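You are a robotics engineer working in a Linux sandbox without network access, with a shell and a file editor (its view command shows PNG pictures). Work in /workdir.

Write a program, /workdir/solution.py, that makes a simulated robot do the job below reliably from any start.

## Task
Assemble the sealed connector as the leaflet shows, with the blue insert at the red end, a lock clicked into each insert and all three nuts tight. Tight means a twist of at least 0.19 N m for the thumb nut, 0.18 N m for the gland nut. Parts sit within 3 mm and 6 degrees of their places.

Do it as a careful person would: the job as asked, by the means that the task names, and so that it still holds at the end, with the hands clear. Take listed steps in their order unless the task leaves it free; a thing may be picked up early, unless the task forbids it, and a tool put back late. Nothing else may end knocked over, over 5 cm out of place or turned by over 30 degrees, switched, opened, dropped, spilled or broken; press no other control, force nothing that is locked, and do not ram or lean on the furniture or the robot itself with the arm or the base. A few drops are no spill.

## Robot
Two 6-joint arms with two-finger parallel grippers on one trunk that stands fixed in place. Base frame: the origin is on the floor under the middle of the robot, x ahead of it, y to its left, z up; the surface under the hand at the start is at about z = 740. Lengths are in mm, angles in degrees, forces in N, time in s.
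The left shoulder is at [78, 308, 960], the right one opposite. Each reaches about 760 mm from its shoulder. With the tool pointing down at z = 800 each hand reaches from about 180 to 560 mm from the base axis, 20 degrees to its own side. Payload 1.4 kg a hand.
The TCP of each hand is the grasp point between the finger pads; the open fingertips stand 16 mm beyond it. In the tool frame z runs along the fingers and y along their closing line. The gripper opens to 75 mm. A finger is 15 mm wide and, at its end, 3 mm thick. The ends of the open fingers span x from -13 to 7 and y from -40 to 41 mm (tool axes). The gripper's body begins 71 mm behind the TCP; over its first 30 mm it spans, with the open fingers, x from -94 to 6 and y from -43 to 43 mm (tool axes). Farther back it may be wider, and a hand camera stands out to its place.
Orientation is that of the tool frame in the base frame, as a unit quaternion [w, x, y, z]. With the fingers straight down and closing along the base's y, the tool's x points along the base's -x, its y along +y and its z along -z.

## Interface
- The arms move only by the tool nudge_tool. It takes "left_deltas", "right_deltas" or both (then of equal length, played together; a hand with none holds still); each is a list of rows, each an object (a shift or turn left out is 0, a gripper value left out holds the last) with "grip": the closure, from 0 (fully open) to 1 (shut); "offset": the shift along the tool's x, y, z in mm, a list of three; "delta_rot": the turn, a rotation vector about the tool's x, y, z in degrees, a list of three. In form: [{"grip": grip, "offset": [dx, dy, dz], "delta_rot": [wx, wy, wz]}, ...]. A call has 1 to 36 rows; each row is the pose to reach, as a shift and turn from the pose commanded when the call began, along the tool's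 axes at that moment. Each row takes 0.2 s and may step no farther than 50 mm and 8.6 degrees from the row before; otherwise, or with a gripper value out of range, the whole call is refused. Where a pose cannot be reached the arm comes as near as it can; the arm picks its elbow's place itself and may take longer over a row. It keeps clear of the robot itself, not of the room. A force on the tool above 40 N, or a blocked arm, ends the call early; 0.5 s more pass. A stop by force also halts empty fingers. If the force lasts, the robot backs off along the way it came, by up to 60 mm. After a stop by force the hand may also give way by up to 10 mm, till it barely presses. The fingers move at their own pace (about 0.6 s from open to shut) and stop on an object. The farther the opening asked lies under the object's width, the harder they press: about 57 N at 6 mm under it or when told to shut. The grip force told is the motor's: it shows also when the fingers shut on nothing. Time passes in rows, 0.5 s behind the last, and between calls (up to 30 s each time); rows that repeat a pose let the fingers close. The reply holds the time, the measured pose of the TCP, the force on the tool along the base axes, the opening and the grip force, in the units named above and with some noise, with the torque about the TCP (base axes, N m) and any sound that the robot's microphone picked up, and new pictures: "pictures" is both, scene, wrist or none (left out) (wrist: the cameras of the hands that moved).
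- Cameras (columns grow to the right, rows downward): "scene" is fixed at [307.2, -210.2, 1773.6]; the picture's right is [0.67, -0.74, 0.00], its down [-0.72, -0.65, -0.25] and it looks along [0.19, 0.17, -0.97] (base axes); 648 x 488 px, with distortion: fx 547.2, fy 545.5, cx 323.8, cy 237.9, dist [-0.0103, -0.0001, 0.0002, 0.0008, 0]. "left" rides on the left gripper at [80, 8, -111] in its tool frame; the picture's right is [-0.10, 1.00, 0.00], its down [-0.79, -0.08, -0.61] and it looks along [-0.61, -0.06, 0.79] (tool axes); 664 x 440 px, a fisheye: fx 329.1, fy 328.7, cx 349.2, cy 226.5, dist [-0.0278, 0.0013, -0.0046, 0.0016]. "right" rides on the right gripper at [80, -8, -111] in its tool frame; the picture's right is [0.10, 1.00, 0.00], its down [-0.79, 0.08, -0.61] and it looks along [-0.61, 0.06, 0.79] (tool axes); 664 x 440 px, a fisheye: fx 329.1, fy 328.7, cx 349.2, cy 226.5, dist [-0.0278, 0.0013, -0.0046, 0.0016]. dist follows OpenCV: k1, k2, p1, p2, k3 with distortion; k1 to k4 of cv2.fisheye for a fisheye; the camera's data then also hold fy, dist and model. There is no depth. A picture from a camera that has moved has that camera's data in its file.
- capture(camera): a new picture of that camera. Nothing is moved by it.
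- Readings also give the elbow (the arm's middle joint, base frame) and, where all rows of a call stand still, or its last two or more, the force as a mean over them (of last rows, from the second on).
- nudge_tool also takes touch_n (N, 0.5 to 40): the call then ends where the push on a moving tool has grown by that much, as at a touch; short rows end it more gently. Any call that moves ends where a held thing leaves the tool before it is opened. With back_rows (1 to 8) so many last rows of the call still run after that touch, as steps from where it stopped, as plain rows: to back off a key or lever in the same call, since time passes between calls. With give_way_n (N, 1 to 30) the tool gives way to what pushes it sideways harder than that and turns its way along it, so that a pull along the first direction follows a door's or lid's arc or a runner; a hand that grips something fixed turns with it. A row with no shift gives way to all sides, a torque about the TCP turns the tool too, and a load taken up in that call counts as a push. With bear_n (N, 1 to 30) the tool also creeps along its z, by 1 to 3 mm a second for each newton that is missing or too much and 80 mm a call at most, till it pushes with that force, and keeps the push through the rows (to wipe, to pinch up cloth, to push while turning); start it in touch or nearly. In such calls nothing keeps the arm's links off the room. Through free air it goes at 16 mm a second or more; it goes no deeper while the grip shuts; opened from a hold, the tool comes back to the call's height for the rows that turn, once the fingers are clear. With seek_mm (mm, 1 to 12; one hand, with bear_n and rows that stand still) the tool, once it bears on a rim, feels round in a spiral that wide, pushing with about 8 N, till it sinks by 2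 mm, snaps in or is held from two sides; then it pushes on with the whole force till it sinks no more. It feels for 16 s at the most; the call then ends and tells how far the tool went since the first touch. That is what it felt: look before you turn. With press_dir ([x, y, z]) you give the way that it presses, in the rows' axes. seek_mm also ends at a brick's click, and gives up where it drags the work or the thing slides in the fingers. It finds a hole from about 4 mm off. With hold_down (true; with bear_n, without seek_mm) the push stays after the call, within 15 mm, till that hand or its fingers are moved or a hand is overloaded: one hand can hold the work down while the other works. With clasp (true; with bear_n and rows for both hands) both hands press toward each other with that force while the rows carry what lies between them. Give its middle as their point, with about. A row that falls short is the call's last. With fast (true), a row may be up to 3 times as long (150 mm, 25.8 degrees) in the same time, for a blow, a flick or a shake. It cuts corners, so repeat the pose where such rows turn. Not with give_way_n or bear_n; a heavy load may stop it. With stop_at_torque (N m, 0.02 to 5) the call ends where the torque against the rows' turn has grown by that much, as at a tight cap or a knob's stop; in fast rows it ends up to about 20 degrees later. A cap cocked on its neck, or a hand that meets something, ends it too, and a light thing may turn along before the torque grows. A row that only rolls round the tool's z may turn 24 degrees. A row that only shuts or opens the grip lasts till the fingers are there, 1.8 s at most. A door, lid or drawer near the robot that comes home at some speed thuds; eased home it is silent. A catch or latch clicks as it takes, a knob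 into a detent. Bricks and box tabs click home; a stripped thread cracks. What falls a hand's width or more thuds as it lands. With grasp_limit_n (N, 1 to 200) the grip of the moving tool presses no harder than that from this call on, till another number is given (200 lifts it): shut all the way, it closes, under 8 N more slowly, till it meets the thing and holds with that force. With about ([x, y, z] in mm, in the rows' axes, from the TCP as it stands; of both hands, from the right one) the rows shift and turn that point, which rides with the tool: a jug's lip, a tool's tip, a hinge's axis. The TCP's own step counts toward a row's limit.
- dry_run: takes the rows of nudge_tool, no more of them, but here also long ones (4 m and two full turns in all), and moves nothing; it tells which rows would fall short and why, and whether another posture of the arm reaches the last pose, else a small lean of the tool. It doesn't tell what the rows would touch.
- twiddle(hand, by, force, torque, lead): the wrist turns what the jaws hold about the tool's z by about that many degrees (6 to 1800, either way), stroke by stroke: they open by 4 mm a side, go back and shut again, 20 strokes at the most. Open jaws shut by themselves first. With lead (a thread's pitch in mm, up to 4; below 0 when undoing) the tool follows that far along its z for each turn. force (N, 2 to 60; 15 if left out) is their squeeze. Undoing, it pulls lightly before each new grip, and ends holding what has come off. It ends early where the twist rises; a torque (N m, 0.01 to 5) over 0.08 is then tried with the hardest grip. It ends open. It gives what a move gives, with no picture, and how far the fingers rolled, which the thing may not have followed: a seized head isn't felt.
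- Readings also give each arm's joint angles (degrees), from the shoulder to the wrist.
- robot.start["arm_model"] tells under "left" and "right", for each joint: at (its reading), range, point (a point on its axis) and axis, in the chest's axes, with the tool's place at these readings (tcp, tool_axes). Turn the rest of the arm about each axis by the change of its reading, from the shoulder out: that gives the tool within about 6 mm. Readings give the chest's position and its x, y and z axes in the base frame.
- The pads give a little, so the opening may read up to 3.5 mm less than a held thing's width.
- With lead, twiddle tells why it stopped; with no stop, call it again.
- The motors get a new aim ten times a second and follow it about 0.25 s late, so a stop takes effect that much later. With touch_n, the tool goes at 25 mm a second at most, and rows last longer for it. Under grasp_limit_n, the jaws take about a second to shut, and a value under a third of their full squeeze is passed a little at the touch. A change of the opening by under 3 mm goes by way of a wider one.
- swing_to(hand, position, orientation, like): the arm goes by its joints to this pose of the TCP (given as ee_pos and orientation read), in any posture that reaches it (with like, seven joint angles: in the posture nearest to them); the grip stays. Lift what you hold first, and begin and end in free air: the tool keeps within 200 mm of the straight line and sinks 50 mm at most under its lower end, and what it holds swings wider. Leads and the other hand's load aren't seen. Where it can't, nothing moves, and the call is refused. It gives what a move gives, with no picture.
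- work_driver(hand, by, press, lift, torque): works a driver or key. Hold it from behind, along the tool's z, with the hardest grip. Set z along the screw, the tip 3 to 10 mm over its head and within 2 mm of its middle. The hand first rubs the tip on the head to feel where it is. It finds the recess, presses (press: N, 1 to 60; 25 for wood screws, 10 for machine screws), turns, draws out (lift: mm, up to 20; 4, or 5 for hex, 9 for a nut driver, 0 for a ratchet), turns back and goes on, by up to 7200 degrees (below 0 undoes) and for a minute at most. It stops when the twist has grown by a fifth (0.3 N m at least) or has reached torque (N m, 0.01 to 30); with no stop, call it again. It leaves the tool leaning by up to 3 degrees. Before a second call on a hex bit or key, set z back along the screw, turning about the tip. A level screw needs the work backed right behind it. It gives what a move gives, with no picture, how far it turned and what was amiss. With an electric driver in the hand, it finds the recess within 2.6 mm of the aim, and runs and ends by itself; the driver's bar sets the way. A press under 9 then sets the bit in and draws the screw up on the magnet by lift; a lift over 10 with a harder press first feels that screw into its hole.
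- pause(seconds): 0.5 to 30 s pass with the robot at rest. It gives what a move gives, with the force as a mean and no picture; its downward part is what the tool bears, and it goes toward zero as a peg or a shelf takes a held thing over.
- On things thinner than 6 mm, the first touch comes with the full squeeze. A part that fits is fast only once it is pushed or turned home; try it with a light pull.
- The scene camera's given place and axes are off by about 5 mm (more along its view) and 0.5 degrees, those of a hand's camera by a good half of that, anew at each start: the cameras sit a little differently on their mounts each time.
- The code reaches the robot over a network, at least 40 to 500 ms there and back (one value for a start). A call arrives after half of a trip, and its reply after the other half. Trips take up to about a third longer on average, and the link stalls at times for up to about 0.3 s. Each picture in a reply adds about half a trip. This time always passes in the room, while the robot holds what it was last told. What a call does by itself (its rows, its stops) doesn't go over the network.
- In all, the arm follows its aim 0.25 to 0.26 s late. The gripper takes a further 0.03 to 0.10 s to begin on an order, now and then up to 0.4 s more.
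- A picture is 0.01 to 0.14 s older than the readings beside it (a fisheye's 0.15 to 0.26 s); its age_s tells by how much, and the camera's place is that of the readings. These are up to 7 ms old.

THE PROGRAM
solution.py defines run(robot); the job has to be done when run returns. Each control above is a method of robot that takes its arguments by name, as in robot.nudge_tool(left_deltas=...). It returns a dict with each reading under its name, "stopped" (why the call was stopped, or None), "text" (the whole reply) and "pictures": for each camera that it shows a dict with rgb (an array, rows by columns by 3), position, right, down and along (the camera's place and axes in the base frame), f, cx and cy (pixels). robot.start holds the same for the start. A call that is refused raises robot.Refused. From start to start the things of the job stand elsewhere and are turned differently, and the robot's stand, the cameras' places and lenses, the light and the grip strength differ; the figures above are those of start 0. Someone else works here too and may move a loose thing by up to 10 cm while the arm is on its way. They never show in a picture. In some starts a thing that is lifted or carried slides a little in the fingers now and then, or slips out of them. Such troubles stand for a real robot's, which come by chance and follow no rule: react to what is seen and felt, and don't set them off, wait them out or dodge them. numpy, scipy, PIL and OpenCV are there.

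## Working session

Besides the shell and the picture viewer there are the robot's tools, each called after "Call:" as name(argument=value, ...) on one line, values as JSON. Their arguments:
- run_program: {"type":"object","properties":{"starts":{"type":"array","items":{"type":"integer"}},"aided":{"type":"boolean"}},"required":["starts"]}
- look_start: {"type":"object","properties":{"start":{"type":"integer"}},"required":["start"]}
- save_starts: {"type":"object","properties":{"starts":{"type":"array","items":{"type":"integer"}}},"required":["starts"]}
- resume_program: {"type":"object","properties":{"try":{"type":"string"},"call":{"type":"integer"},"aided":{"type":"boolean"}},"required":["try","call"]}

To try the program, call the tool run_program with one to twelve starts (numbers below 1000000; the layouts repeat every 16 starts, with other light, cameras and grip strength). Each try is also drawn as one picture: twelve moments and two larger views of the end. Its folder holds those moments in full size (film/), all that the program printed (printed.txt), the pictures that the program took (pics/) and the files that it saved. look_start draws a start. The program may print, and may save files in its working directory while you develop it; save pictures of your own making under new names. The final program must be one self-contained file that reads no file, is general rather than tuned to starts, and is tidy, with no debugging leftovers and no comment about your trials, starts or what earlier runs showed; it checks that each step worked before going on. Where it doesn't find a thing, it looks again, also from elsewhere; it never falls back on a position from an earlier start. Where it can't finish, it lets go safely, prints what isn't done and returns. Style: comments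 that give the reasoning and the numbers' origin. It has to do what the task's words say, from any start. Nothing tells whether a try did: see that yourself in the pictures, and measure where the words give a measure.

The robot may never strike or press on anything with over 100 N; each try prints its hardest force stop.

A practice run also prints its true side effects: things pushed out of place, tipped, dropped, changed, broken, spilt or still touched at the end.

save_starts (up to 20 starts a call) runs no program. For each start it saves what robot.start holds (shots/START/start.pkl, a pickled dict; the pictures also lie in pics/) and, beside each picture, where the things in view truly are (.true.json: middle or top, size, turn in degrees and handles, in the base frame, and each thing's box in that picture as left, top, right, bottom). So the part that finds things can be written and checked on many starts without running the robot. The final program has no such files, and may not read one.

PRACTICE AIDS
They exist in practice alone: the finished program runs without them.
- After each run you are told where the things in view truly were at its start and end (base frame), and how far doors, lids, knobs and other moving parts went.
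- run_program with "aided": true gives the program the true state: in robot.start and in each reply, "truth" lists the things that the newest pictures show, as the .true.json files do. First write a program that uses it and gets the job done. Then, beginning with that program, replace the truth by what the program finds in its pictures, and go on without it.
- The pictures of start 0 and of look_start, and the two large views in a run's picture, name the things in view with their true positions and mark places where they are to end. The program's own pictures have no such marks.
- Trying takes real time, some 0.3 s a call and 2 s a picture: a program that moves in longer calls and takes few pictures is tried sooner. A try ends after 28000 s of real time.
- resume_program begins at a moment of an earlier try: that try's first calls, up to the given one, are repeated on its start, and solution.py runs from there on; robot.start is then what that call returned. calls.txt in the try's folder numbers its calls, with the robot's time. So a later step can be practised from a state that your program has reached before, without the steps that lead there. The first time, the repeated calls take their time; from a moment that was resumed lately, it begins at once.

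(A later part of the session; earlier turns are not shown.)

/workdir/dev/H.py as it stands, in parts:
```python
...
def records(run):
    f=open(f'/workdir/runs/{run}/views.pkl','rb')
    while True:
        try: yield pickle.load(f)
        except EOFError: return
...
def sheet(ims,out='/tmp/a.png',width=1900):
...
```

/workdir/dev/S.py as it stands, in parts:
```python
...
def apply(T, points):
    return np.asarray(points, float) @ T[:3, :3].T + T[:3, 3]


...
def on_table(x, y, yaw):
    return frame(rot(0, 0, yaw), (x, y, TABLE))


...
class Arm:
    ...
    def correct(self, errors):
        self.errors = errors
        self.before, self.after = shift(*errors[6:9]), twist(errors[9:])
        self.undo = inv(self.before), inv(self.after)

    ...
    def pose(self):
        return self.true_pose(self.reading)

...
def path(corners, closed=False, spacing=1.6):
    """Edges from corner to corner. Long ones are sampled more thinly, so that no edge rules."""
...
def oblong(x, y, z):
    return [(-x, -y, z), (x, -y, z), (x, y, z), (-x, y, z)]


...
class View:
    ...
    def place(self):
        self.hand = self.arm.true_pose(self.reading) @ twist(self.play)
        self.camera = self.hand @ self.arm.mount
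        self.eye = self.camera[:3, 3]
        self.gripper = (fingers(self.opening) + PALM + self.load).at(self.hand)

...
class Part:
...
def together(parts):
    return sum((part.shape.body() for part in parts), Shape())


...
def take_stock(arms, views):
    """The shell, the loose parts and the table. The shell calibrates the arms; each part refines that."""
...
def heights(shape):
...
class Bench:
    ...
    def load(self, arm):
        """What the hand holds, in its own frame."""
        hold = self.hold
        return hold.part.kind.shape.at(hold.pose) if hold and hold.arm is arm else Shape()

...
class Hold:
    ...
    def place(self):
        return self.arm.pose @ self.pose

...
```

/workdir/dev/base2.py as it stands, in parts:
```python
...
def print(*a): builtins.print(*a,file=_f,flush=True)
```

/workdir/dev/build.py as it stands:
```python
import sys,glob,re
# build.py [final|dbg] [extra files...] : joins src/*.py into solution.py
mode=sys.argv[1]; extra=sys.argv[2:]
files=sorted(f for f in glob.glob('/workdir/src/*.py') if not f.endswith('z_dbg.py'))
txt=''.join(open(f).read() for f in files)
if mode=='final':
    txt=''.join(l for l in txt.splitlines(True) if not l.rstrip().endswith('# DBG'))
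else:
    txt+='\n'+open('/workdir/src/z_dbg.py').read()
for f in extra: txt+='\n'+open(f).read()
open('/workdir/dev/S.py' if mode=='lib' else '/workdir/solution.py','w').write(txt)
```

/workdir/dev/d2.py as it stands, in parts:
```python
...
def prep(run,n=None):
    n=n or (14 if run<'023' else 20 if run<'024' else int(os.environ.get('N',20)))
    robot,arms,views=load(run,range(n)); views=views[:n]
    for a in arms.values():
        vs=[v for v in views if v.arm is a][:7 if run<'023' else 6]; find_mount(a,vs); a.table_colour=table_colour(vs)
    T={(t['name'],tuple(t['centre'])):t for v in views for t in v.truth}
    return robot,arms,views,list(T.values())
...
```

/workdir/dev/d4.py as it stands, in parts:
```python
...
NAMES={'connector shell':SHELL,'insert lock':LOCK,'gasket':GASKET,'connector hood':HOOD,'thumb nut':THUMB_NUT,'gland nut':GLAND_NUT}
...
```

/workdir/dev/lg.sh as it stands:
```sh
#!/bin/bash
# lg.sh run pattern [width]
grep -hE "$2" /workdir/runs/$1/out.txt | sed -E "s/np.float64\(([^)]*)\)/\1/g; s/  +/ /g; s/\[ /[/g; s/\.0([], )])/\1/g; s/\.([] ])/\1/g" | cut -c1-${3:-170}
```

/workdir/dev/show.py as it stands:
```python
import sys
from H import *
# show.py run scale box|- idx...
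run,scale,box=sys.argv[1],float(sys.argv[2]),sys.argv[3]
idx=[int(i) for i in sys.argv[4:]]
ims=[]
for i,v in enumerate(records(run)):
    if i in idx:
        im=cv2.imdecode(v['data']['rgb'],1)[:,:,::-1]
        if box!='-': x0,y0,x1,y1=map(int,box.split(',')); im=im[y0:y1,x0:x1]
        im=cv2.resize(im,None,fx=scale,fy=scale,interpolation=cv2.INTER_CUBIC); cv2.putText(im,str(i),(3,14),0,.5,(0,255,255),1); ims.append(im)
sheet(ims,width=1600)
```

Call:
resume_program(try="025_start2", call=900, aided=true)

```text
start 2: the program ran to its end; ended at 1604 s after 1 calls; force stops 0; side effects: gland nut is still touched; picture: runs/027_start2/film.png
truly, at the start (base frame, mm): connector shell middle [533.0, -62.0, 780.0], turned 0.0 degrees; blue contact insert middle [501.0, 39.0, 758.0], turned -90.0 degrees; white contact insert middle [326.0, 2.0, 758.0], turned 19.0 degrees; green contact insert middle [550.0, 41.0, 758.0], turned -20.0 degrees; yellow contact insert middle [447.0, 49.0, 758.0], turned 9.0 degrees; gasket middle [366.0, -119.0, 754.0], turned 102.0 degrees; connector hood middle [542.0, -286.0, 768.0], turned 168.0 degrees; insert lock middle [391.0, 107.0, 757.0], turned 0.0 degrees; insert lock middle [352.0, 58.0, 750.0], turned -90.0 degrees; insert lock middle [483.0, 107.0, 757.0], turned 0.0 degrees; insert lock middle [605.0, 76.0, 750.0], turned -177.0 degrees; thumb nut middle [293.0, -170.0, 747.0], turned -168.0 degrees; thumb nut middle [292.0, -343.0, 747.0], turned -35.0 degrees; gland nut middle [323.0, -269.0, 749.0], turned 28.0 degrees; gasket rest middle [353.0, -115.0, 746.0], turned -90.0 degrees; peg tub middle [350.0, 205.0, 760.0], turned -90.0 degrees
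truly, at the end (base frame, mm): connector shell middle [427.0, -164.0, 781.0], turned 84.0 degrees; blue contact insert middle [423.0, -199.0, 764.0], turned -96.0 degrees; white contact insert middle [426.0, -176.0, 764.0], turned 84.0 degrees; green contact insert middle [428.0, -152.0, 764.0], turned -96.0 degrees; yellow contact insert middle [431.0, -128.0, 764.0], turned 84.0 degrees; gasket middle [428.0, -164.0, 759.0], turned 84.0 degrees; connector hood middle [427.0, -163.0, 790.0], turned -96.0 degrees; insert lock middle [426.0, -176.0, 782.0], turned 85.0 degrees; insert lock middle [423.0, -199.0, 782.0], turned 84.0 degrees; insert lock middle [428.0, -152.0, 782.0], turned -96.0 degrees; insert lock middle [431.0, -128.0, 782.0], turned 84.0 degrees; thumb nut middle [420.0, -227.0, 814.0], turned 120.0 degrees; thumb nut middle [433.0, -100.0, 814.0], turned 120.0 degrees; gland nut middle [427.0, -163.0, 821.0], turned -21.0 degrees; gasket rest middle [355.0, -114.0, 746.0], turned -90.0 degrees; clothes peg middle [350.0, 330.0, 745.0], turned -10.0 degrees
```

Call:
resume_program(try="025_start8", call=312, aided=true)

```text
start 8: the program ran to its end; ended at 664 s after 1 calls; force stops 0; side effects: shell gasket is still touched; picture: runs/028_start8/film.png
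truly, at the start (base frame, mm): connector shell middle [545.0, -7.0, 780.0], turned 1.0 degrees; blue contact insert middle [496.0, 111.0, 758.0], turned -90.0 degrees; white contact insert middle [411.0, 98.0, 758.0], turned -149.0 degrees; green contact insert middle [513.0, 152.0, 758.0], turned -122.0 degrees; yellow contact insert middle [505.0, 61.0, 758.0], turned -19.0 degrees; gasket middle [284.0, 66.0, 742.0], turned 91.0 degrees; connector hood middle [526.0, -120.0, 768.0], turned 28.0 degrees; insert lock middle [373.0, 144.0, 750.0], turned 93.0 degrees; insert lock middle [402.0, 201.0, 750.0], turned -144.0 degrees; insert lock middle [515.0, 203.0, 750.0], turned -24.0 degrees; insert lock middle [626.0, 246.0, 750.0], turned -169.0 degrees; thumb nut middle [413.0, -94.0, 747.0], turned -116.0 degrees; thumb nut middle [414.0, -4.0, 747.0], turned -55.0 degrees; gland nut middle [384.0, -148.0, 749.0], turned -97.0 degrees; clothes peg middle [350.0, 480.0, 745.0], turned -10.0 degrees; gasket rest middle [353.0, 35.0, 746.0], turned -90.0 degrees
truly, at the end (base frame, mm): connector shell middle [344.0, -99.0, 786.0], turned 90.0 degrees; blue contact insert middle [344.0, -135.0, 768.0], turned -90.0 degrees; white contact insert middle [344.0, -111.0, 769.0], turned -90.0 degrees; green contact insert middle [344.0, -87.0, 771.0], turned 90.0 degrees; yellow contact insert middle [344.0, -63.0, 772.0], turned -90.0 degrees; gasket middle [344.0, -97.0, 765.0], turned 90.0 degrees; connector hood middle [526.0, -120.0, 768.0], turned 28.0 degrees; insert lock middle [344.0, -136.0, 785.0], turned 90.0 degrees; insert lock middle [344.0, -112.0, 787.0], turned 90.0 degrees; insert lock middle [344.0, -88.0, 789.0], turned -90.0 degrees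; insert lock middle [344.0, -64.0, 790.0], turned 90.0 degrees; thumb nut middle [413.0, -94.0, 747.0], turned -116.0 degrees; thumb nut middle [415.0, -4.0, 747.0], turned -57.0 degrees; gland nut middle [388.0, -148.0, 749.0], turned -99.0 degrees; gasket rest middle [375.0, 56.0, 746.0], turned -85.0 degrees; peg tub middle [350.0, 355.0, 760.0], turned -90.0 degrees
```

```bash
cd /workdir; for r in runs/027_start2 runs/028_start8; do grep -v -E "orientation|joint|elbow|grip" $r/out.txt; done; cd dev; python - <<'E'
from H import *
for i,v in enumerate(records('025_start5')):
    if i in (88,89,90):
        print(v['call'],[(t['name'],t['centre'],t['yaw'],t['tilt']) for t in v['truth'] if t['name'] in('connector shell','thumb nut','connector hood')])
E
```

```text
[426.6, -160.8, 834.4]
time_s: 1603.8
right_ee_pos: [425.2, -159.4, 828.8]
right_wrist_force: [2.5, 1.1, 3.5]
right_mean force: [0.13, -1.19, 8.14]
right_ft_torque: [-0.27, 0.26, -0.03]
the right tool went since the first touch: [-1.5, 1.2, -6.3]
stopped in row 4 (right hand): it sank and bears again, or is held from two sides; the commanded pose is now the measured one
[331.3, -97.9, 831.4]
time_s: 663.8
right_ee_pos: [340.3, -91.5, 781.1]
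right_wrist_force: [0.2, -0.1, 0.5]
right_mean force: [-1.15, -0.35, 6.56]
right_ft_torque: [0.04, 0.02, -0.02]
the right tool went since the first touch: [9.2, 6.0, -50.7]
stopped in row 4 (right hand): it sank and bears again, or is held from two sides; the commanded pose is now the measured one
372 [('connector shell', [377.0, -89.0, 780.0], 30.0, 0), ('connector hood', [377.0, -89.0, 789.0], 30.0, 0), ('thumb nut', [322.0, -124.0, 848.0], -174.0, 1), ('thumb nut', [336.0, -206.0, 747.0], 66.0, 0)]
373 [('connector shell', [377.0, -89.0, 780.0], 30.0, 0), ('connector hood', [377.0, -89.0, 789.0], 30.0, 0), ('thumb nut', [320.0, -120.0, 834.0], -173.0, 2), ('thumb nut', [336.0, -206.0, 747.0], 66.0, 0)]
383 [('connector shell', [377.0, -89.0, 780.0], 30.0, 0), ('connector hood', [377.0, -89.0, 789.0], 30.0, 0), ('thumb nut', [381.0, -80.0, 858.0], -171.0, 10), ('thumb nut', [336.0, -206.0, 747.0], 66.0, 0)]
```

```bash
cd /workdir/dev; python - <<'E'
from H import *
for run in ('025_start2','025_start7','025_start8'):
    last=None
    for i,v in enumerate(records(run)):
        T=v['truth']; sh=[t for t in T if t['name']=='connector shell']
        n=[(t['name'][:2],round((t['yaw']-sh[0]['yaw'])%360),t['foot_top_z'][0]) for t in T if 'nut' in t['name'] and 800<t['foot_top_z'][0]<809.5] if sh else []
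        if n and n!=last: print(run,v['call'],n,end='; '); last=n
    print()
for i,v in enumerate(records('025_start8')):
    if 18<i<27: print(i,v['call'],[(t['name'],t['centre'],t['yaw'],t['tilt'],t['size']) for t in v['truth'] if t['name'] in('connector shell','gasket rest')])
E
./lg.sh 025_start8 "^\[(3[3-9]|4[0-4])\] (r|HAND)" 140;python show.py 025_start8 1 - 20 22 23 24
```

```text
025_start2 484 [('th', 170, 809.0)]; 025_start2 492 [('th', 0, 809.0)]; 025_start2 499 [('th', 192, 808.0)]; 025_start2 507 [('th', 34, 808.0)]; 025_start2 515 [('th', 222, 807.0)]; 025_start2 537 [('th', 35, 807.0)]; 025_start2 570 [('th', 36, 807.0)]; 025_start2 617 [('th', 35, 807.0)]; 025_start2 624 [('th', 35, 807.0), ('th', 184, 809.0)]; 025_start2 631 [('th', 36, 807.0), ('th', 9, 809.0)]; 025_start2 639 [('th', 35, 807.0), ('th', 197, 808.0)]; 025_start2 647 [('th', 36, 807.0), ('th', 27, 808.0)]; 025_start2 655 [('th', 36, 807.0), ('th', 219, 807.0)]; 025_start2 674 [('th', 36, 807.0), ('th', 53, 807.0)]; 025_start2 689 [('th', 36, 807.0), ('th', 46, 807.0)]; 025_start2 704 [('th', 35, 807.0), ('th', 44, 807.0)]; 025_start2 718 [('th', 36, 807.0), ('th', 43, 807.0)]; 025_start2 745 [('th', 36, 807.0), ('th', 42, 807.0)]; 025_start2 773 [('th', 36, 807.0), ('th', 40, 807.0)]; 025_start2 802 [('th', 36, 807.0), ('th', 39, 807.0)]; 025_start2 816 [('th', 36, 807.0), ('th', 38, 807.0)]; 025_start2 844 [('th', 36, 807.0), ('th', 37, 807.0)]; 025_start2 887 [('th', 36, 807.0), ('th', 35, 807.0)]; 025_start2 916 [('th', 36, 807.0), ('th', 36, 807.0)]; 025_start2 936 [('th', 37, 807.0), ('th', 36, 807.0)]; 025_start2 958 [('th', 36, 807.0), ('th', 36, 807.0)]; 025_start2 973 [('th', 36, 807.0), ('th', 36, 807.0), ('gl', 263, 809.0)]; 025_start2 981 [('th', 37, 807.0), ('th', 36, 807.0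), ('gl', 95, 808.0)]; 025_start2 989 [('th', 37, 807.0), ('th', 36, 807.0), ('gl', 289, 807.0)]; 025_start2 1010 [('th', 36, 807.0), ('th', 36, 807.0), ('gl', 207, 807.0)]; 
025_start7 494 [('th', 341, 809.0)]; 025_start7 501 [('th', 172, 809.0)]; 025_start7 509 [('th', 3, 808.0)]; 025_start7 518 [('th', 201, 808.0)]; 025_start7 525 [('th', 27, 807.0)]; 025_start7 549 [('th', 212, 807.0)]; 025_start7 559 [('th', 213, 807.0)]; 
025_start8 507 [('th', 222, 809.0)]; 025_start8 514 [('th', 65, 809.0)]; 025_start8 522 [('th', 254, 809.0)]; 025_start8 530 [('th', 85, 808.0)]; 025_start8 538 [('th', 282, 808.0)]; 025_start8 560 [('th', 92, 807.0)]; 
19 26 [('connector shell', [545.0, -7.0, 780.0], 1.0, 0, [176.0, 56.0, 81.0]), ('gasket rest', [353.0, 35.0, 746.0], -90.0, 0, [136.0, 44.0, 12.0])]
20 30 [('connector shell', [545.0, -7.0, 780.0], 1.0, 0, [176.0, 56.0, 81.0]), ('gasket rest', [353.0, 35.0, 746.0], -90.0, 0, [136.0, 44.0, 12.0])]
21 36 [('connector shell', [540.0, -11.0, 803.0], 1.0, 1, [176.0, 56.0, 81.0]), ('gasket rest', [353.0, 35.0, 746.0], -90.0, 0, [136.0, 44.0, 12.0])]
22 37 [('connector shell', [308.0, -118.0, 818.0], 90.0, 1, [176.0, 56.0, 81.0]), ('gasket rest', [353.0, 35.0, 746.0], -90.0, 0, [136.0, 44.0, 12.0])]
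23 44 [('connector shell', [309.0, -117.0, 786.0], 91.0, 4, [176.0, 56.0, 81.0]), ('gasket rest', [355.0, 40.0, 746.0], -90.0, 0, [136.0, 44.0, 12.0])]
24 46 [('connector shell', [309.0, -117.0, 786.0], 91.0, 4, [176.0, 56.0, 81.0]), ('gasket rest', [355.0, 40.0, 746.0], -90.0, 0, [136.0, 44.0, 12.0])]
25 52 [('connector shell', [309.0, -117.0, 786.0], 91.0, 4, [176.0, 56.0, 81.0]), ('gasket rest', [355.0, 40.0, 746.0], -90.0, 0, [136.0, 44.0, 12.0])]
26 53 [('connector shell', [309.0, -117.0, 786.0], 91.0, 4, [176.0, 56.0, 81.0]), ('gasket rest', [355.0, 40.0, 746.0], -90.0, 0, [136.0, 44.0, 12.0])]
[33] r 3 at [516.3 -7.6 761.5] err [0.9 0.2 0.1 -0.1 0 0.1] F [-1.6 -0.9 0.3] w 70 
[34] r 1 at [516.4 -7.4 761.7] err [0.1 0.2 0.2 -0 -0 0 ] F [0.3 0.4 0.7] w 53.9 
[35] r 2 at [516.4 -7.4 761.7] err [0 0 0 0 0 0] F [0 0.2 1.5] w 53.9 
[36] r 4 at [510.4 -9.7 786.4] err [-6 -2.3 -5.4 -0.6 1 0.1] F [-2.5 -1.4 -2.9] w 53.9 
[36] HAND 0.79 0.79 513 [0.5 -0.2 -0.1] [-0.1 0.1 0.1] 53.9
[37] r 18 at [303 -141.7 799.9] err [3.1 0.2 -2.3 -0.6 -0.5 -0.5] F [-1.2 -0.2 -3.2] w 53.9 
[37] HAND 0.76 0.75 513 [0.2 -0 -0.2] [-0 0.1 0 ] 53.9
[38] r 2 at [299.4 -141.3 783.6] err [-0.5 0.3 -0.4 0 -0.1 -0.1] F [-1.4 -0.7 -1.4] w 53.9 
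[39] r 2 at [300.1 -141.4 773.6] err [0.2 0.3 1.6 0 -0.1 -0.1] F [0.8 0.2 -2.7] w 53.9 
[40] r 3 at [302.4 -137.7 768.3] err [2.5 4 1.3 1.1 -0.4 0.5] F [0.3 -0.1 0.5] w 53.9 
[41] r 7 at [302.3 -137.6 763.7] err [2.4 4.1 5.6 1.4 -0 0.5] F [-2.9 -3.7 18.7] w 53.9 
[42] r 2 at [302.6 -136.4 764.9] err [0.3 1.2 1.3 0.2 -0.1 0.1] F [0 -0.4 0.3] w 53.9 
[43] r 1 at [302.8 -135.9 765.1] err [0.2 0.5 0.2 0.7 -0 0.2] F [0.6 -0 -0.2] w 70 
[44] r 5 at [303.1 -137.3 809.1] err [0.3 -1.4 -1 0.1 -0.5 0.2] F [0 -0.4 -0.2] w 70 
```

View /tmp/a.png

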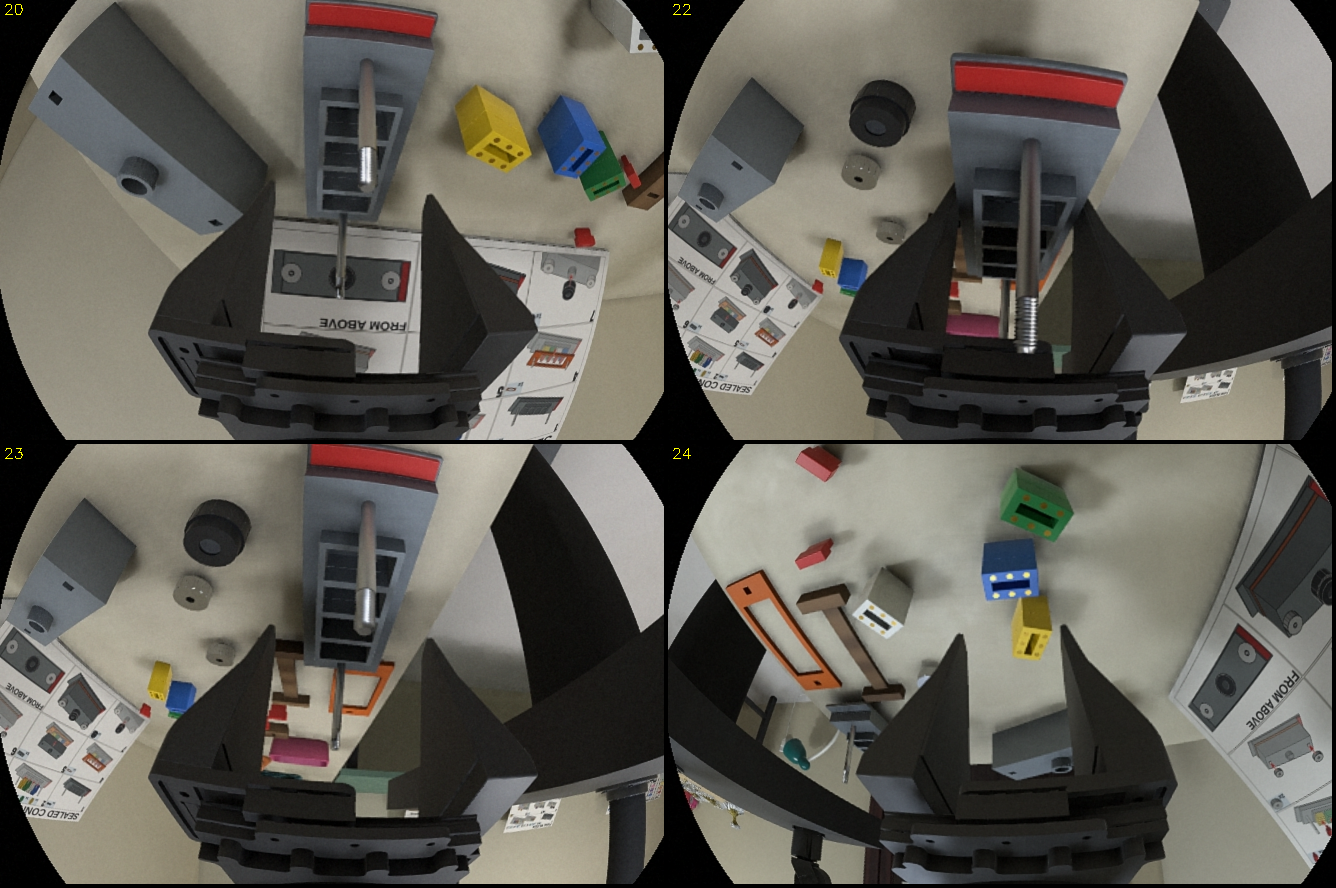

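```bash
cd /workdir; cat > solution.py <<'E'
import numpy as np
def run(robot):
    f=open('out.txt','w')
    def show(r,tag):
        T=r.get('truth') or []
        sh=[t['yaw'] for t in T if t['name']=='connector shell']
        n=[t['yaw'] for t in T if t['name']=='thumb nut' and t['centre'][2]>800]
        print(tag, 'F',r.get('right_mean force'), 'tz',r['right_ft_torque'][2], 'roll',r['right_joint angles'][6], 'w', r['right_grip_width'], 'shell',sh,'rel',[(a-sh[0])%360 for a in n] if sh else n, [l for l in r['text'].split('\n') if l.startswith(('heard','stopped'))], file=f, flush=True)
    r=robot.nudge_tool(right_deltas=[{"offset":[0,0,8]}]*3)
    while r['right_wrist_force'][2]<28:
        r=robot.nudge_tool(right_deltas=[{"offset":[0,0,2]}]*3)
    for i in range(28):
        r=robot.nudge_tool(right_deltas=[{"delta_rot":[0,0,2]}]*3, pictures='wrist'); show(r,i)
    f.close()
E
cd dev; ./lg.sh 025_start7 "STROKE" | tail -2
```

```text
[522] STROKE -0.6 11 1 [2.7 -2.2 16.3] 0.05 23.2 
[529] STROKE -0.7 9 0.87 [-3.4 -0.6 1.5] -0.16 24.4 
```

Call:
resume_program(try="025_start7", call=529, aided=true)

```text
start 7: the program ran to its end; ended at 1202 s after 37 calls; force stops 0; side effects: hood nut is still touched; picture: runs/029_start7/film.png
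truly, at the start (base frame, mm): connector shell middle [480.0, -15.0, 780.0], turned -90.0 degrees; blue contact insert middle [559.0, 34.0, 758.0], turned -78.0 degrees; white contact insert middle [531.0, 121.0, 758.0], turned 69.0 degrees; green contact insert middle [554.0, 172.0, 758.0], turned 38.0 degrees; yellow contact insert middle [368.0, 108.0, 758.0], turned -13.0 degrees; gasket middle [294.0, -8.0, 749.0], turned 107.0 degrees; connector hood middle [553.0, -192.0, 768.0], turned -168.0 degrees; insert lock middle [290.0, 124.0, 750.0], turned 140.0 degrees; insert lock middle [440.0, 128.0, 750.0], turned 110.0 degrees; insert lock middle [440.0, 222.0, 757.0], turned 3.0 degrees; insert lock middle [630.0, 175.0, 750.0], turned -122.0 degrees; thumb nut middle [381.0, -155.0, 747.0], turned -85.0 degrees; thumb nut middle [305.0, -144.0, 747.0], turned -140.0 degrees; gland nut middle [291.0, -241.0, 749.0], turned 149.0 degrees; gasket rest middle [353.0, -15.0, 746.0], turned -90.0 degrees; clothes peg middle [350.0, 430.0, 745.0], turned -10.0 degrees
truly, at the end (base frame, mm): connector shell middle [406.0, -111.0, 780.0], turned -107.0 degrees; blue contact insert middle [417.0, -77.0, 764.0], turned 73.0 degrees; white contact insert middle [410.0, -99.0, 764.0], turned 73.0 degrees; green contact insert middle [403.0, -123.0, 764.0], turned -107.0 degrees; yellow contact insert middle [396.0, -145.0, 764.0], turned -107.0 degrees; gasket middle [406.0, -111.0, 758.0], turned 73.0 degrees; connector hood middle [406.0, -110.0, 789.0], turned -107.0 degrees; insert lock middle [417.0, -77.0, 782.0], turned 72.0 degrees; insert lock middle [410.0, -99.0, 782.0], turned 73.0 degrees; insert lock middle [403.0, -122.0, 782.0], turned -107.0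 degrees; thumb nut middle [354.0, -145.0, 747.0], turned -85.0 degrees; thumb nut middle [425.0, -50.0, 814.0], turned 92.0 degrees; gland nut middle [291.0, -241.0, 749.0], turned 149.0 degrees; gasket rest middle [352.0, -16.0, 746.0], turned -91.0 degrees; clothes peg middle [350.0, 430.0, 745.0], turned -10.0 degrees; peg tub middle [350.0, 305.0, 760.0], turned -90.0 degrees
```

```bash
cd /workdir; cat runs/029_start7/out.txt
```

```text
0 F [3.98, -1.66, 29.19] tz 0.1 roll 55.1 w 24.4 shell [-94.0] rel [237.0] []
1 F [1.47, -2.9, 27.9] tz 0.05 roll 56.6 w 24.4 shell [-94.0] rel [235.0] []
2 F [1.45, -3.0, 28.86] tz 0.18 roll 58.3 w 24.4 shell [-94.0] rel [233.0] []
3 F [2.58, -2.38, 29.0] tz 0.13 roll 60.1 w 24.4 shell [-94.0] rel [231.0] []
4 F [2.97, -2.76, 29.7] tz 0.16 roll 62.0 w 24.4 shell [-94.0] rel [229.0] []
5 F [4.03, -3.72, 29.65] tz 0.18 roll 63.8 w 24.4 shell [-94.0] rel [227.0] []
6 F [3.6, -3.99, 29.87] tz 0.18 roll 65.8 w 24.4 shell [-94.0] rel [225.0] []
7 F [0.33, -4.1, 27.86] tz 0.2 roll 67.0 w 24.4 shell [-94.0] rel [224.0] []
8 F [0.72, -5.27, 27.68] tz 0.27 roll 68.6 w 24.4 shell [-94.0] rel [222.0] []
9 F [3.37, -4.44, 28.99] tz 0.25 roll 71.2 w 24.4 shell [-94.0] rel [219.0] []
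10 F [1.48, -5.0, 28.29] tz 0.31 roll 72.5 w 24.4 shell [-94.0] rel [218.0] []
11 F [1.97, -4.43, 29.02] tz 0.33 roll 74.3 w 24.4 shell [-94.0] rel [216.0] []
12 F [3.22, -3.79, 28.72] tz 0.32 roll 76.7 w 24.4 shell [-95.0] rel [215.0] []
13 F [2.11, -4.76, 28.52] tz 0.32 roll 78.1 w 24.4 shell [-95.0] rel [213.0] []
14 F [1.64, -5.05, 28.64] tz 0.38 roll 79.9 w 24.4 shell [-95.0] rel [212.0] []
15 F [2.8, -4.6, 28.87] tz 0.39 roll 82.2 w 24.4 shell [-95.0] rel [209.0] []
16 F [2.69, -3.96, 28.71] tz 0.44 roll 84.1 w 24.4 shell [-95.0] rel [208.0] []
17 F [0.32, -4.63, 28.58] tz 0.45 roll 85.4 w 24.4 shell [-95.0] rel [206.0] []
18 F [0.23, -4.92, 27.32] tz 0.43 roll 87.9 w 24.4 shell [-96.0] rel [205.0] []
19 F [1.28, -5.16, 28.84] tz 0.47 roll 89.3 w 24.4 shell [-97.0] rel [205.0] []
20 F [-0.29, -5.04, 27.46] tz 0.4 roll 91.7 w 24.4 shell [-98.0] rel [204.0] []
21 F [0.51, -4.4, 28.3] tz 0.41 roll 93.8 w 24.4 shell [-99.0] rel [203.0] []
22 F [-0.28, -4.19, 26.96] tz 0.42 roll 95.7 w 24.4 shell [-100.0] rel [202.0] []
23 F [0.01, -4.43, 26.34] tz 0.45 roll 97.6 w 24.4 shell [-102.0] rel [202.0] []
24 F [-0.51, -4.35, 27.52] tz 0.4 roll 99.7 w 24.4 shell [-103.0] rel [201.0] []
25 F [-1.79, -4.55, 27.38] tz 0.46 roll 101.5 w 24.4 shell [-104.0] rel [200.0] []
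26 F [-1.32, -4.59, 27.02] tz 0.44 roll 103.8 w 24.4 shell [-106.0] rel [200.0] []
27 F [-1.29, -3.81, 26.72] tz 0.44 roll 106.0 w 24.4 shell [-107.0] rel [199.0] []
```

```bash
cd /workdir/dev; cat d2.py d4.py | head -50; cat ../src/c_model.py | grep -E "^(def|class|    def)"
```

```text
from H import *
def prep(run,n=None):
    n=n or (14 if run<'023' else 20 if run<'024' else int(os.environ.get('N',20)))
    robot,arms,views=load(run,range(n)); views=views[:n]
    for a in arms.values():
        vs=[v for v in views if v.arm is a][:7 if run<'023' else 6]; find_mount(a,vs); a.table_colour=table_colour(vs)
    T={(t['name'],tuple(t['centre'])):t for v in views for t in v.truth}
    return robot,arms,views,list(T.values())
def calibrated(run,n=20,upto=None):
    """survey views under the calibration that the run reached"""
    robot,arms,views=load(run,range(n+12),True)
    views=views[:n]
    for a in arms.values(): a.table_colour=table_colour([v for v in views if v.arm is a][:6])
    for v in views: v.place()
    T={(t['name'],tuple(t['centre'])):t for v in views for t in v.truth}
    return robot,arms,views,list(T.values())
from d2 import *
NAMES={'connector shell':SHELL,'insert lock':LOCK,'gasket':GASKET,'connector hood':HOOD,'thumb nut':THUMB_NUT,'gland nut':GLAND_NUT}
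NAMES.update({k.name.replace(' ',' contact '):k for k in INSERTS})
def report(run,T,shell,parts,t0):
    out=[]; T=[t for t in T if t['name'] in NAMES]; used=set()
    for p in [shell]+parts:
        c=[t for t in T if NAMES[t['name']] is p.kind]; t=min(c,key=lambda t:norm(np.array(t['centre'])[:2]-p.middle[:2])); used.add(id(t))
        e=p.middle-t['centre']; dy=(heading(p.pose)-t['yaw']+180)%360-180 if p.kind is SHELL else (heading(p.pose)-t['yaw']+90)%180-90
        if p.kind.turns==ROUND or t['tilt']>45: dy=0
        out.append((norm(e[:2]),abs(e[2]),abs(dy),abs(lean(p.pose)-t['tilt']),p.kind.name))
    A=np.array([o[:4] for o in out])
    print(run,len(parts),'med',np.median(A,0).round(1),'bad',[(o[4],*np.round(o[:4]).tolist()) for o in out if o[0]>6 or o[1]>4 or o[2]>6 or o[3]>6],'miss',[(t['name'],t['centre']) for t in T if id(t) not in used],round(time.time()-t0),flush=True)
if __name__=='__main__':
  L=[]; S.log=lambda *a:L.append(a)
  for run in sys.argv[1:]:
    robot,arms,views,T=prep(run); t0=time.time(); L.clear()
    print(' '.join(f'{m:.2f}' for m,p,v in glimpses(views))) if os.environ.get('G') else 0; shell,parts,top=take_stock(list(arms.values()),views); report(run,T,shell,parts,t0); print('    top',GROUND[top].min(0)[:2],GROUND[top].max(0)[1],end='')
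    print('   ',' '.join(a[1][:3]+':'+','.join(str(x[0]) for x in a[2]) for a in L))
class Shape:
    def __init__(self, solids=(), points=np.zeros((0, 3)), tangents=np.zeros((0, 3)), rounds=()):
    def __add__(self, other):
    def at(self, T):
    def body(self):
    def corners(self):
    def hides(self, points, eye, margin=-0.12):
    def edges(self, eye):
    def distance(self, points):
    def skin(self, spacing):
def path(corners, closed=False, spacing=1.6):
def oblong(x, y, z):
def hole(x, y, z):
def ring(radius, z):
def solid(corners):
def block(x, y, low, high, foot=True):
def drum(radius, low, high, rims=True):
def row_of(shape, places):
```

```bash
cd /workdir/dev; cat > e10.py <<'E'
from d4 import *
import copy
def stock(run):
    f=f'/tmp/stock_{run}.pkl'
    robot,arms,views,T=prep(run)
    if os.path.exists(f) and not os.environ.get('NEW'):
        err,plays,poses,top=pickle.load(open(f,'rb'))
        for a,e in zip(arms.values(),err): a.correct(e)
        for v,p in zip(views,plays): v.play=p; v.place()
        K={k.name:k for k in NAMES.values()}; P=[Part(K[n],p) for n,p in poses]
        return arms,views,T,P[0],P[1:],top
    shell,parts,top=take_stock(list(arms.values()),views)
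    pickle.dump(([a.errors for a in arms.values()],[v.play for v in views],[(p.kind.name,p.pose) for p in [shell]+parts],top),open(f,'wb'))
    return arms,views,T,shell,parts,top
def picture(run,fn=None):
    arms,views,T,shell,parts,top=stock(run)
    c=(fn or carve)(views,together([shell]+parts)); h=heights(together([shell]+parts))
    off=shell.pose[:2,3]-[t for t in T if t['name']=='connector shell'][0]['centre'][:2]
    im=np.dstack([np.clip(h*3+60*(h>0),0,255),top*40,np.clip(c*4+80*(c>0),0,255)]).astype(np.uint8)
    im=cv2.resize(im,None,fx=2,fy=2,interpolation=0)
    for t in T:
        if t['name'] in NAMES or 'size' not in t or 'yaw' not in t: continue
        P=apply(on_table(*(np.array(t['centre'][:2])+off),t['yaw']),oblong(t['size'][0]/2,t['size'][1]/2,0))
        cv2.polylines(im,[cv2.convexHull(((P[:,:2]-CORNER)[:,::-1]).astype(np.int32))],True,(255,255,255),1)
    im=im[60:600,160:1040][::-1,::-1].copy(); cv2.putText(im,run,(5,15),0,.5,(0,255,255))
    return im
if __name__=='__main__':
    S.log=lambda *a:0
    sheet([picture(r) for r in sys.argv[1:]],width=1800)
E
export OMP_NUM_THREADS=1; (python e10.py 025_start8 025_start7 & python e10.py 025_start2 025_start5; wait); python e10.py 025_start8 025_start7 025_start2 025_start5
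```

```text
(no output)
```

View /tmp/a.png

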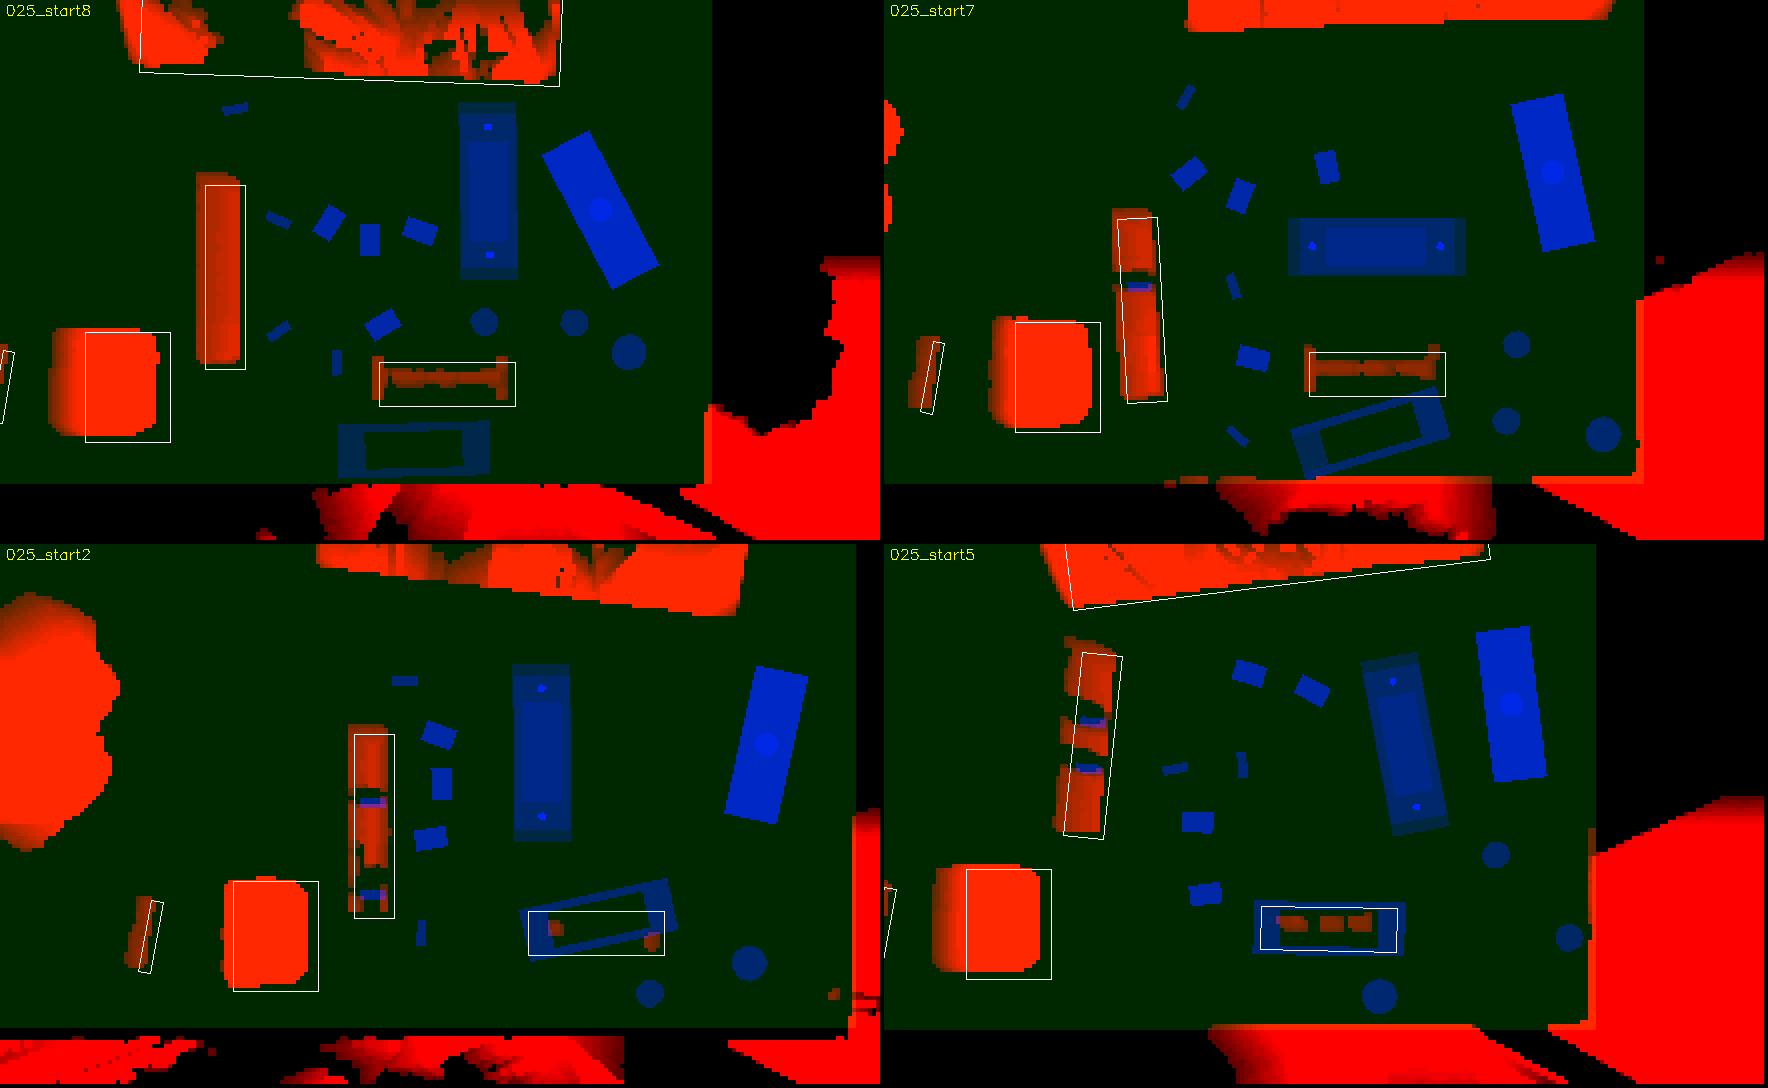

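```bash
cd /workdir/dev; for s in 2 5 7 8; do echo == $s; ./lg.sh 025_start$s "ENTER|PUSHED|PRESSED|INSPECT .*(insert|lock)" 120 | sed -E 's/^\[[0-9]+\] //; s/TRUE.*foot/foot/; s/heard[^|]*/CLICK/' | awk '/^ENTER/{printf "\n"} {printf "%s | ", $0}' | sed -E 's/INSPECT ([a-z]+)( insert)? ([0-9.]+) [0-9]+ \[[^ ]+ [^ ]+ ([^ ]+)[^]]*\]/\1 \3 z\4/g' | cut -c1-200; done
```

```text
== 2

ENTER [-1 1] [1.5, 1.5, 2.2, 2.4] -6.5 -3.8 6.4 [-0.8 -0.2 -0.3] | PUSHED -2.7 [-0.5 -2.2 22.1]  | blue 0.95 z0.1 foot 746.0 | 
ENTER [1 1] [1.2, 1.7, 2, 2.2] -7.800000000000001 4.1 5.8 [-0.1 0.5 0.3] | PUSHED -1.4 [0.9 2.3 21.2]  | white 1 z0.5 foot 746.0 | 
ENTER [1 1] [1.2, 1.6, 2, 2.5] -7.700000000000001 4.4 4.9 [-0.9 0.4 -0.8] | PUSHED -2.7 [-0.4 1.1 24.7]  | green 0.95 z0.3 foot 746.0 | 
ENTER [1 1] [1.1, 1.6, 2, 2.6] -6.800000000000001 3.9 5 [-0.9 -0.8 0.2] | PUSHED -1.9 [-0.7 -0.3 20.6]  | yellow 1 z0.4 foot 746.0 | 
ENTER [-1 -1] [1.4, 1.6, 2.4, 2.4] -5.7 -4.4 -6.2 [1.2 0.1 -0.1] | PUSHED -1.2 [-0.2 -0.1 0.2] CLICK | lock 0.83 z-0 foot 772.0 | 
ENTER [1 1] [1.2, 1.2, 2.6, 3.3] -5.8 3.5 4.3 [-0.4 -0.3 0.6] | PUSHED 1.1 [-0.3 -0.4 -0.4] CLICK | lock 0.88 z0.9 foot 772.0 | 
ENTER [1 1] [1.2, 1.6, 2.2, 1.8] -6.1 3.4 5.2 [-0.4 0 0.8] | PUSHED 1.5 [0.2 -0.8 1.9] CLICK | lock 0.94 z0.4 foot 772.0 | 
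ENTER [1 1] [1.4, 1.4, 1.9, 3.5] -5.6 5.4 5.8 [0 0.4 -0.4] | PUSHED 0.4 [0.2 -0.1 6 ] CLICK | lock 0.96 z-0.1 foot 772.0 | 
== 5

ENTER [1 -1] [1.1, 1.1, 1.7, 1.9] -7.5 5.3 -5.2 [-1.3 0 0.4] | PUSHED -2 [-1.5 0.5 22.1]  | blue 0.98 z0.5 foot 746.0 | 
ENTER [1 1] [2, 1.8, inf, inf] -7.5 4.2 3.5 [-1.4 1.5 0.2] | PUSHED -2.2 [-3.7 0.3 19.7]  | white 0.79 z0.5 foot 746.0 | 
ENTER [1 -1] [1.1, 1, 1.8, 1.9] -7.200000000000001 3.4 -4.1 [0.6 0.5 -0.5] | PUSHED -4.6 [-1.4 0.3 21.7]  | green 0.98 z0.3 foot 746.0 | 
ENTER [-1 1] [2, 2.4, inf, inf] -7 -5.1 5.3 [-1.6 1.4 0.1] | PUSHED -3.2 [-3.9 1.1 18.3]  | yellow 0.97 z0.3 foot 746.0 | 
ENTER [1 1] [1.3, 3, inf, inf] -4.6 3.3 6.1 [-1 1.3 -0.1] | PUSHED 0 [2.1 -2.7 4.5] CLICK | lock 0.94 z0.4 foot 772.0 | 
ENTER [1 1] [2.1, 101, inf, inf] -7.300000000000001 4.6 5.1 [-2 2 -0.1] | PUSHED -2.7 [-3.7 -2.3 20.8]  | lock 0.77 z1.4 foot 772.0 | PRESSED [3.6 1.5 8.9 0.2 0.9 -0.3] [1.5 0.5 28.4]  | lock 0.84 z-0
ENTER [1 1] [1.2, 2.9, inf, inf] -5.5 3.2 4.8 [0.5 0.3 0.9] | PUSHED 0.3 [-0.6 0.4 3.8] CLICK | lock 0.77 z1.2 foot 772.0 | 
ENTER [1 1] [1.2, 2.8, inf, inf] -6.6 3.6 4.1 [-0.9 1.6 -0.5] | PUSHED 0.6 [1.5 -2.2 4.7] CLICK | lock 1 z0.3 foot 772.0 | 
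== 7

ENTER [-1 -1] [1.1, 1.6, 2.1, inf] -8.6 -4.6 -5.8 [0.9 -0.3 -0.9] | PUSHED -2.8 [-1.3 0.2 23.6]  | blue 0.97 z0.3 foot 746.0 | 
ENTER [-1 -1] [1, 1.7, 2.1, 3.1] -7.200000000000001 -6 -6.2 [-1.4 -0.9 0.5] | PUSHED -2 [-1.5 0.4 20.5]  | white 0.96 z0.6 foot 746.0 | 
ENTER [-1 -1] [1.2, 1.4, 1.8, 2.9] -7.700000000000001 -5 -6.3 [0 0.3 0.3] | PUSHED -2.1 [-1.7 0.8 25.4]  | green 0.94 z0.4 foot 746.0 | 
ENTER [1 -1] [1.3, 1.2, 1.9, inf] -8 3.1 -3.2 [-0.9 -0.5 -0.7] | PUSHED -1.6 [-1.7 5.9 22.9]  | yellow 0.99 z0.6 foot 746.0 | 
ENTER [-1 -1] [1.1, 1.7, 2.2, inf] -6.699999999999999 -4 -5 [-0.8 -0.2 0.7] | PUSHED 0.2 [-0.5 -1.2 0.7] CLICK | lock 0.95 z0.5 foot 772.0 | 
ENTER [-1 1] [1.7, 2.9, 3.1, 3.8] -6.800000000000001 -6.4 5.4 [-0.6 -0.4 -0.2] | PUSHED -3 [-1.8 -6.7 18.7]  | lock 0.99 z2 foot 772.0 | PRESSED [4.3 2.4 5.7 -0.2 1.8 -0.1] [-2.6 2.8 29.2]  | lock 0.9
ENTER [-1 -1] [1.3, 1.4, 1.8, inf] -4.9 -4 -5.2 [-1.2 -0.8 1.8] | PUSHED 2.4 [-0.4 0 5.4] CLICK | lock 0.98 z0.4 foot 772.0 | 
ENTER [-1 -1] [1.3, 1.4, 1.8, 3.2] -4.1 -3.8 -4.9 [-0.9 -0.6 1.4] | PUSHED 2.7 [-0.2 1.1 6.6] CLICK | lock 0.96 z0.9 foot 772.0 | 
== 8

ENTER [1 -1] [0.7, 1, 1.1, 2.1] -7.1 4.6 -5.4 [1.1 -0.6 -0.4] | PUSHED -2.2 [-2.2 0.4 20 ]  | blue 0.94 z0.3 foot 749.0 | 
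ENTER [1 -1] [0.3, 0.8, 2, 3.3] -7.200000000000001 4.7 -4.4 [0.7 0.5 -0.1] | PUSHED -2.5 [-3.7 -3.7 22.1]  | white 0.96 z0.4 foot 751.0 | 
ENTER [1 -1] [1.6, 1.8, inf, inf] -9.200000000000001 5 -5.5 [1.4 -1.9 0.4] | PUSHED -3.3 [0.1 -1.6 23.2]  | green 0.9 z0.3 foot 752.0 | 
ENTER [1 -1] [1.5, 1.7, 1.8, inf] -9.3 4.4 -5.6 [0.2 -1.3 -0.7] | PUSHED -3.4 [-1.2 -0.3 25.6]  | yellow 0.91 z0.4 foot 754.0 | 
ENTER [1 -1] [0.2, 0.8, 2.4, 3.6] -6.9 4.6 -3.2 [0.5 0.3 -0.2] | PUSHED -2.1 [-1.1 -4.3 21.7]  | lock 0.97 z1.7 foot 776.0 | PRESSED [0.2 -0.7 -0.6 0.2 0.3 0.1] [0.7 -0.8 0.3] CLICK | lock 0.99 z1.1 f
ENTER [1 -1] [1.9, 2.3, inf, inf] 0.19999999999999996 6.2 -7.4 [1.2 0.3 6.9] | 
ENTER [1 -1] [2, 2.3, inf, inf] -7.199999999999999 4.4 -4 [0.5 -1.5 1.6] | PUSHED -0.3 [-0.4 -0.8 1.3] CLICK | lock 0.86 z0.4 foot 777.0 | 
ENTER [1 -1] [1.7, 2, inf, inf] -5.9 2.8 -2.9 [0 -0.2 2.2] | PUSHED -1.4 [-1.4 1 20 ]  | lock 0.77 z0.8 foot 779.0 | PRESSED [3.8 2.1 9.3 -0.2 1.4 0.2] [-1.7 0.6 29.4]  | lock 1 z0.2 foot 779.0 | 
ENTER [-1 1] [0.8, 2.2, 2.7, inf] -5.4 -3.6 5.8 [-0.2 1 0.6] | PUSHED -0.8 [0.5 -0.1 4.5] CLICK | lock 0.91 z0.2 foot 780.0 | 
```

```bash
cd /workdir/dev; for s in 5 7 8; do grep -hE "heard|ENTER|PRESSED" ../runs/025_start$s/out.txt | grep -v "^\[[0-9]*\] PUSHED" | sed -E 's/^(\[[0-9]+\]) [lr] [0-9]+ at.*(heard.*)/\1 \2/; s/(ENTER|PRESSED).*/\1/' | tail -n +5 | tr '\n' ';' | cut -c1-900; echo; done; grep -h "heard" ../runs/*/out.txt | sed -E 's/.*(heard[^|]*).*/\1/' | sed -E 's/[0-9.]+/N/g' | sort | uniq -c
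```

```text
[206] ENTER;[209] heard: snap;[210] heard: pop;[228] heard: snap;[228] ENTER;[254] PRESSED;[273] ENTER;[276] heard: snap;[295] ENTER;[297] heard: snap;

[221] ENTER;[223] heard: snap;[241] heard: snap;[242] ENTER;[268] PRESSED;[304] ENTER;[306] heard: snap;[344] ENTER;[346] heard: snap;

[181] ENTER;[195] heard: snap;[195] PRESSED;[214] ENTER;[222] ENTER;[224] heard: snap;[241] heard: snap;[242] ENTER;[267] PRESSED;[286] ENTER;[289] heard: snap;

      1 heard: pop
     43 heard: snap
```

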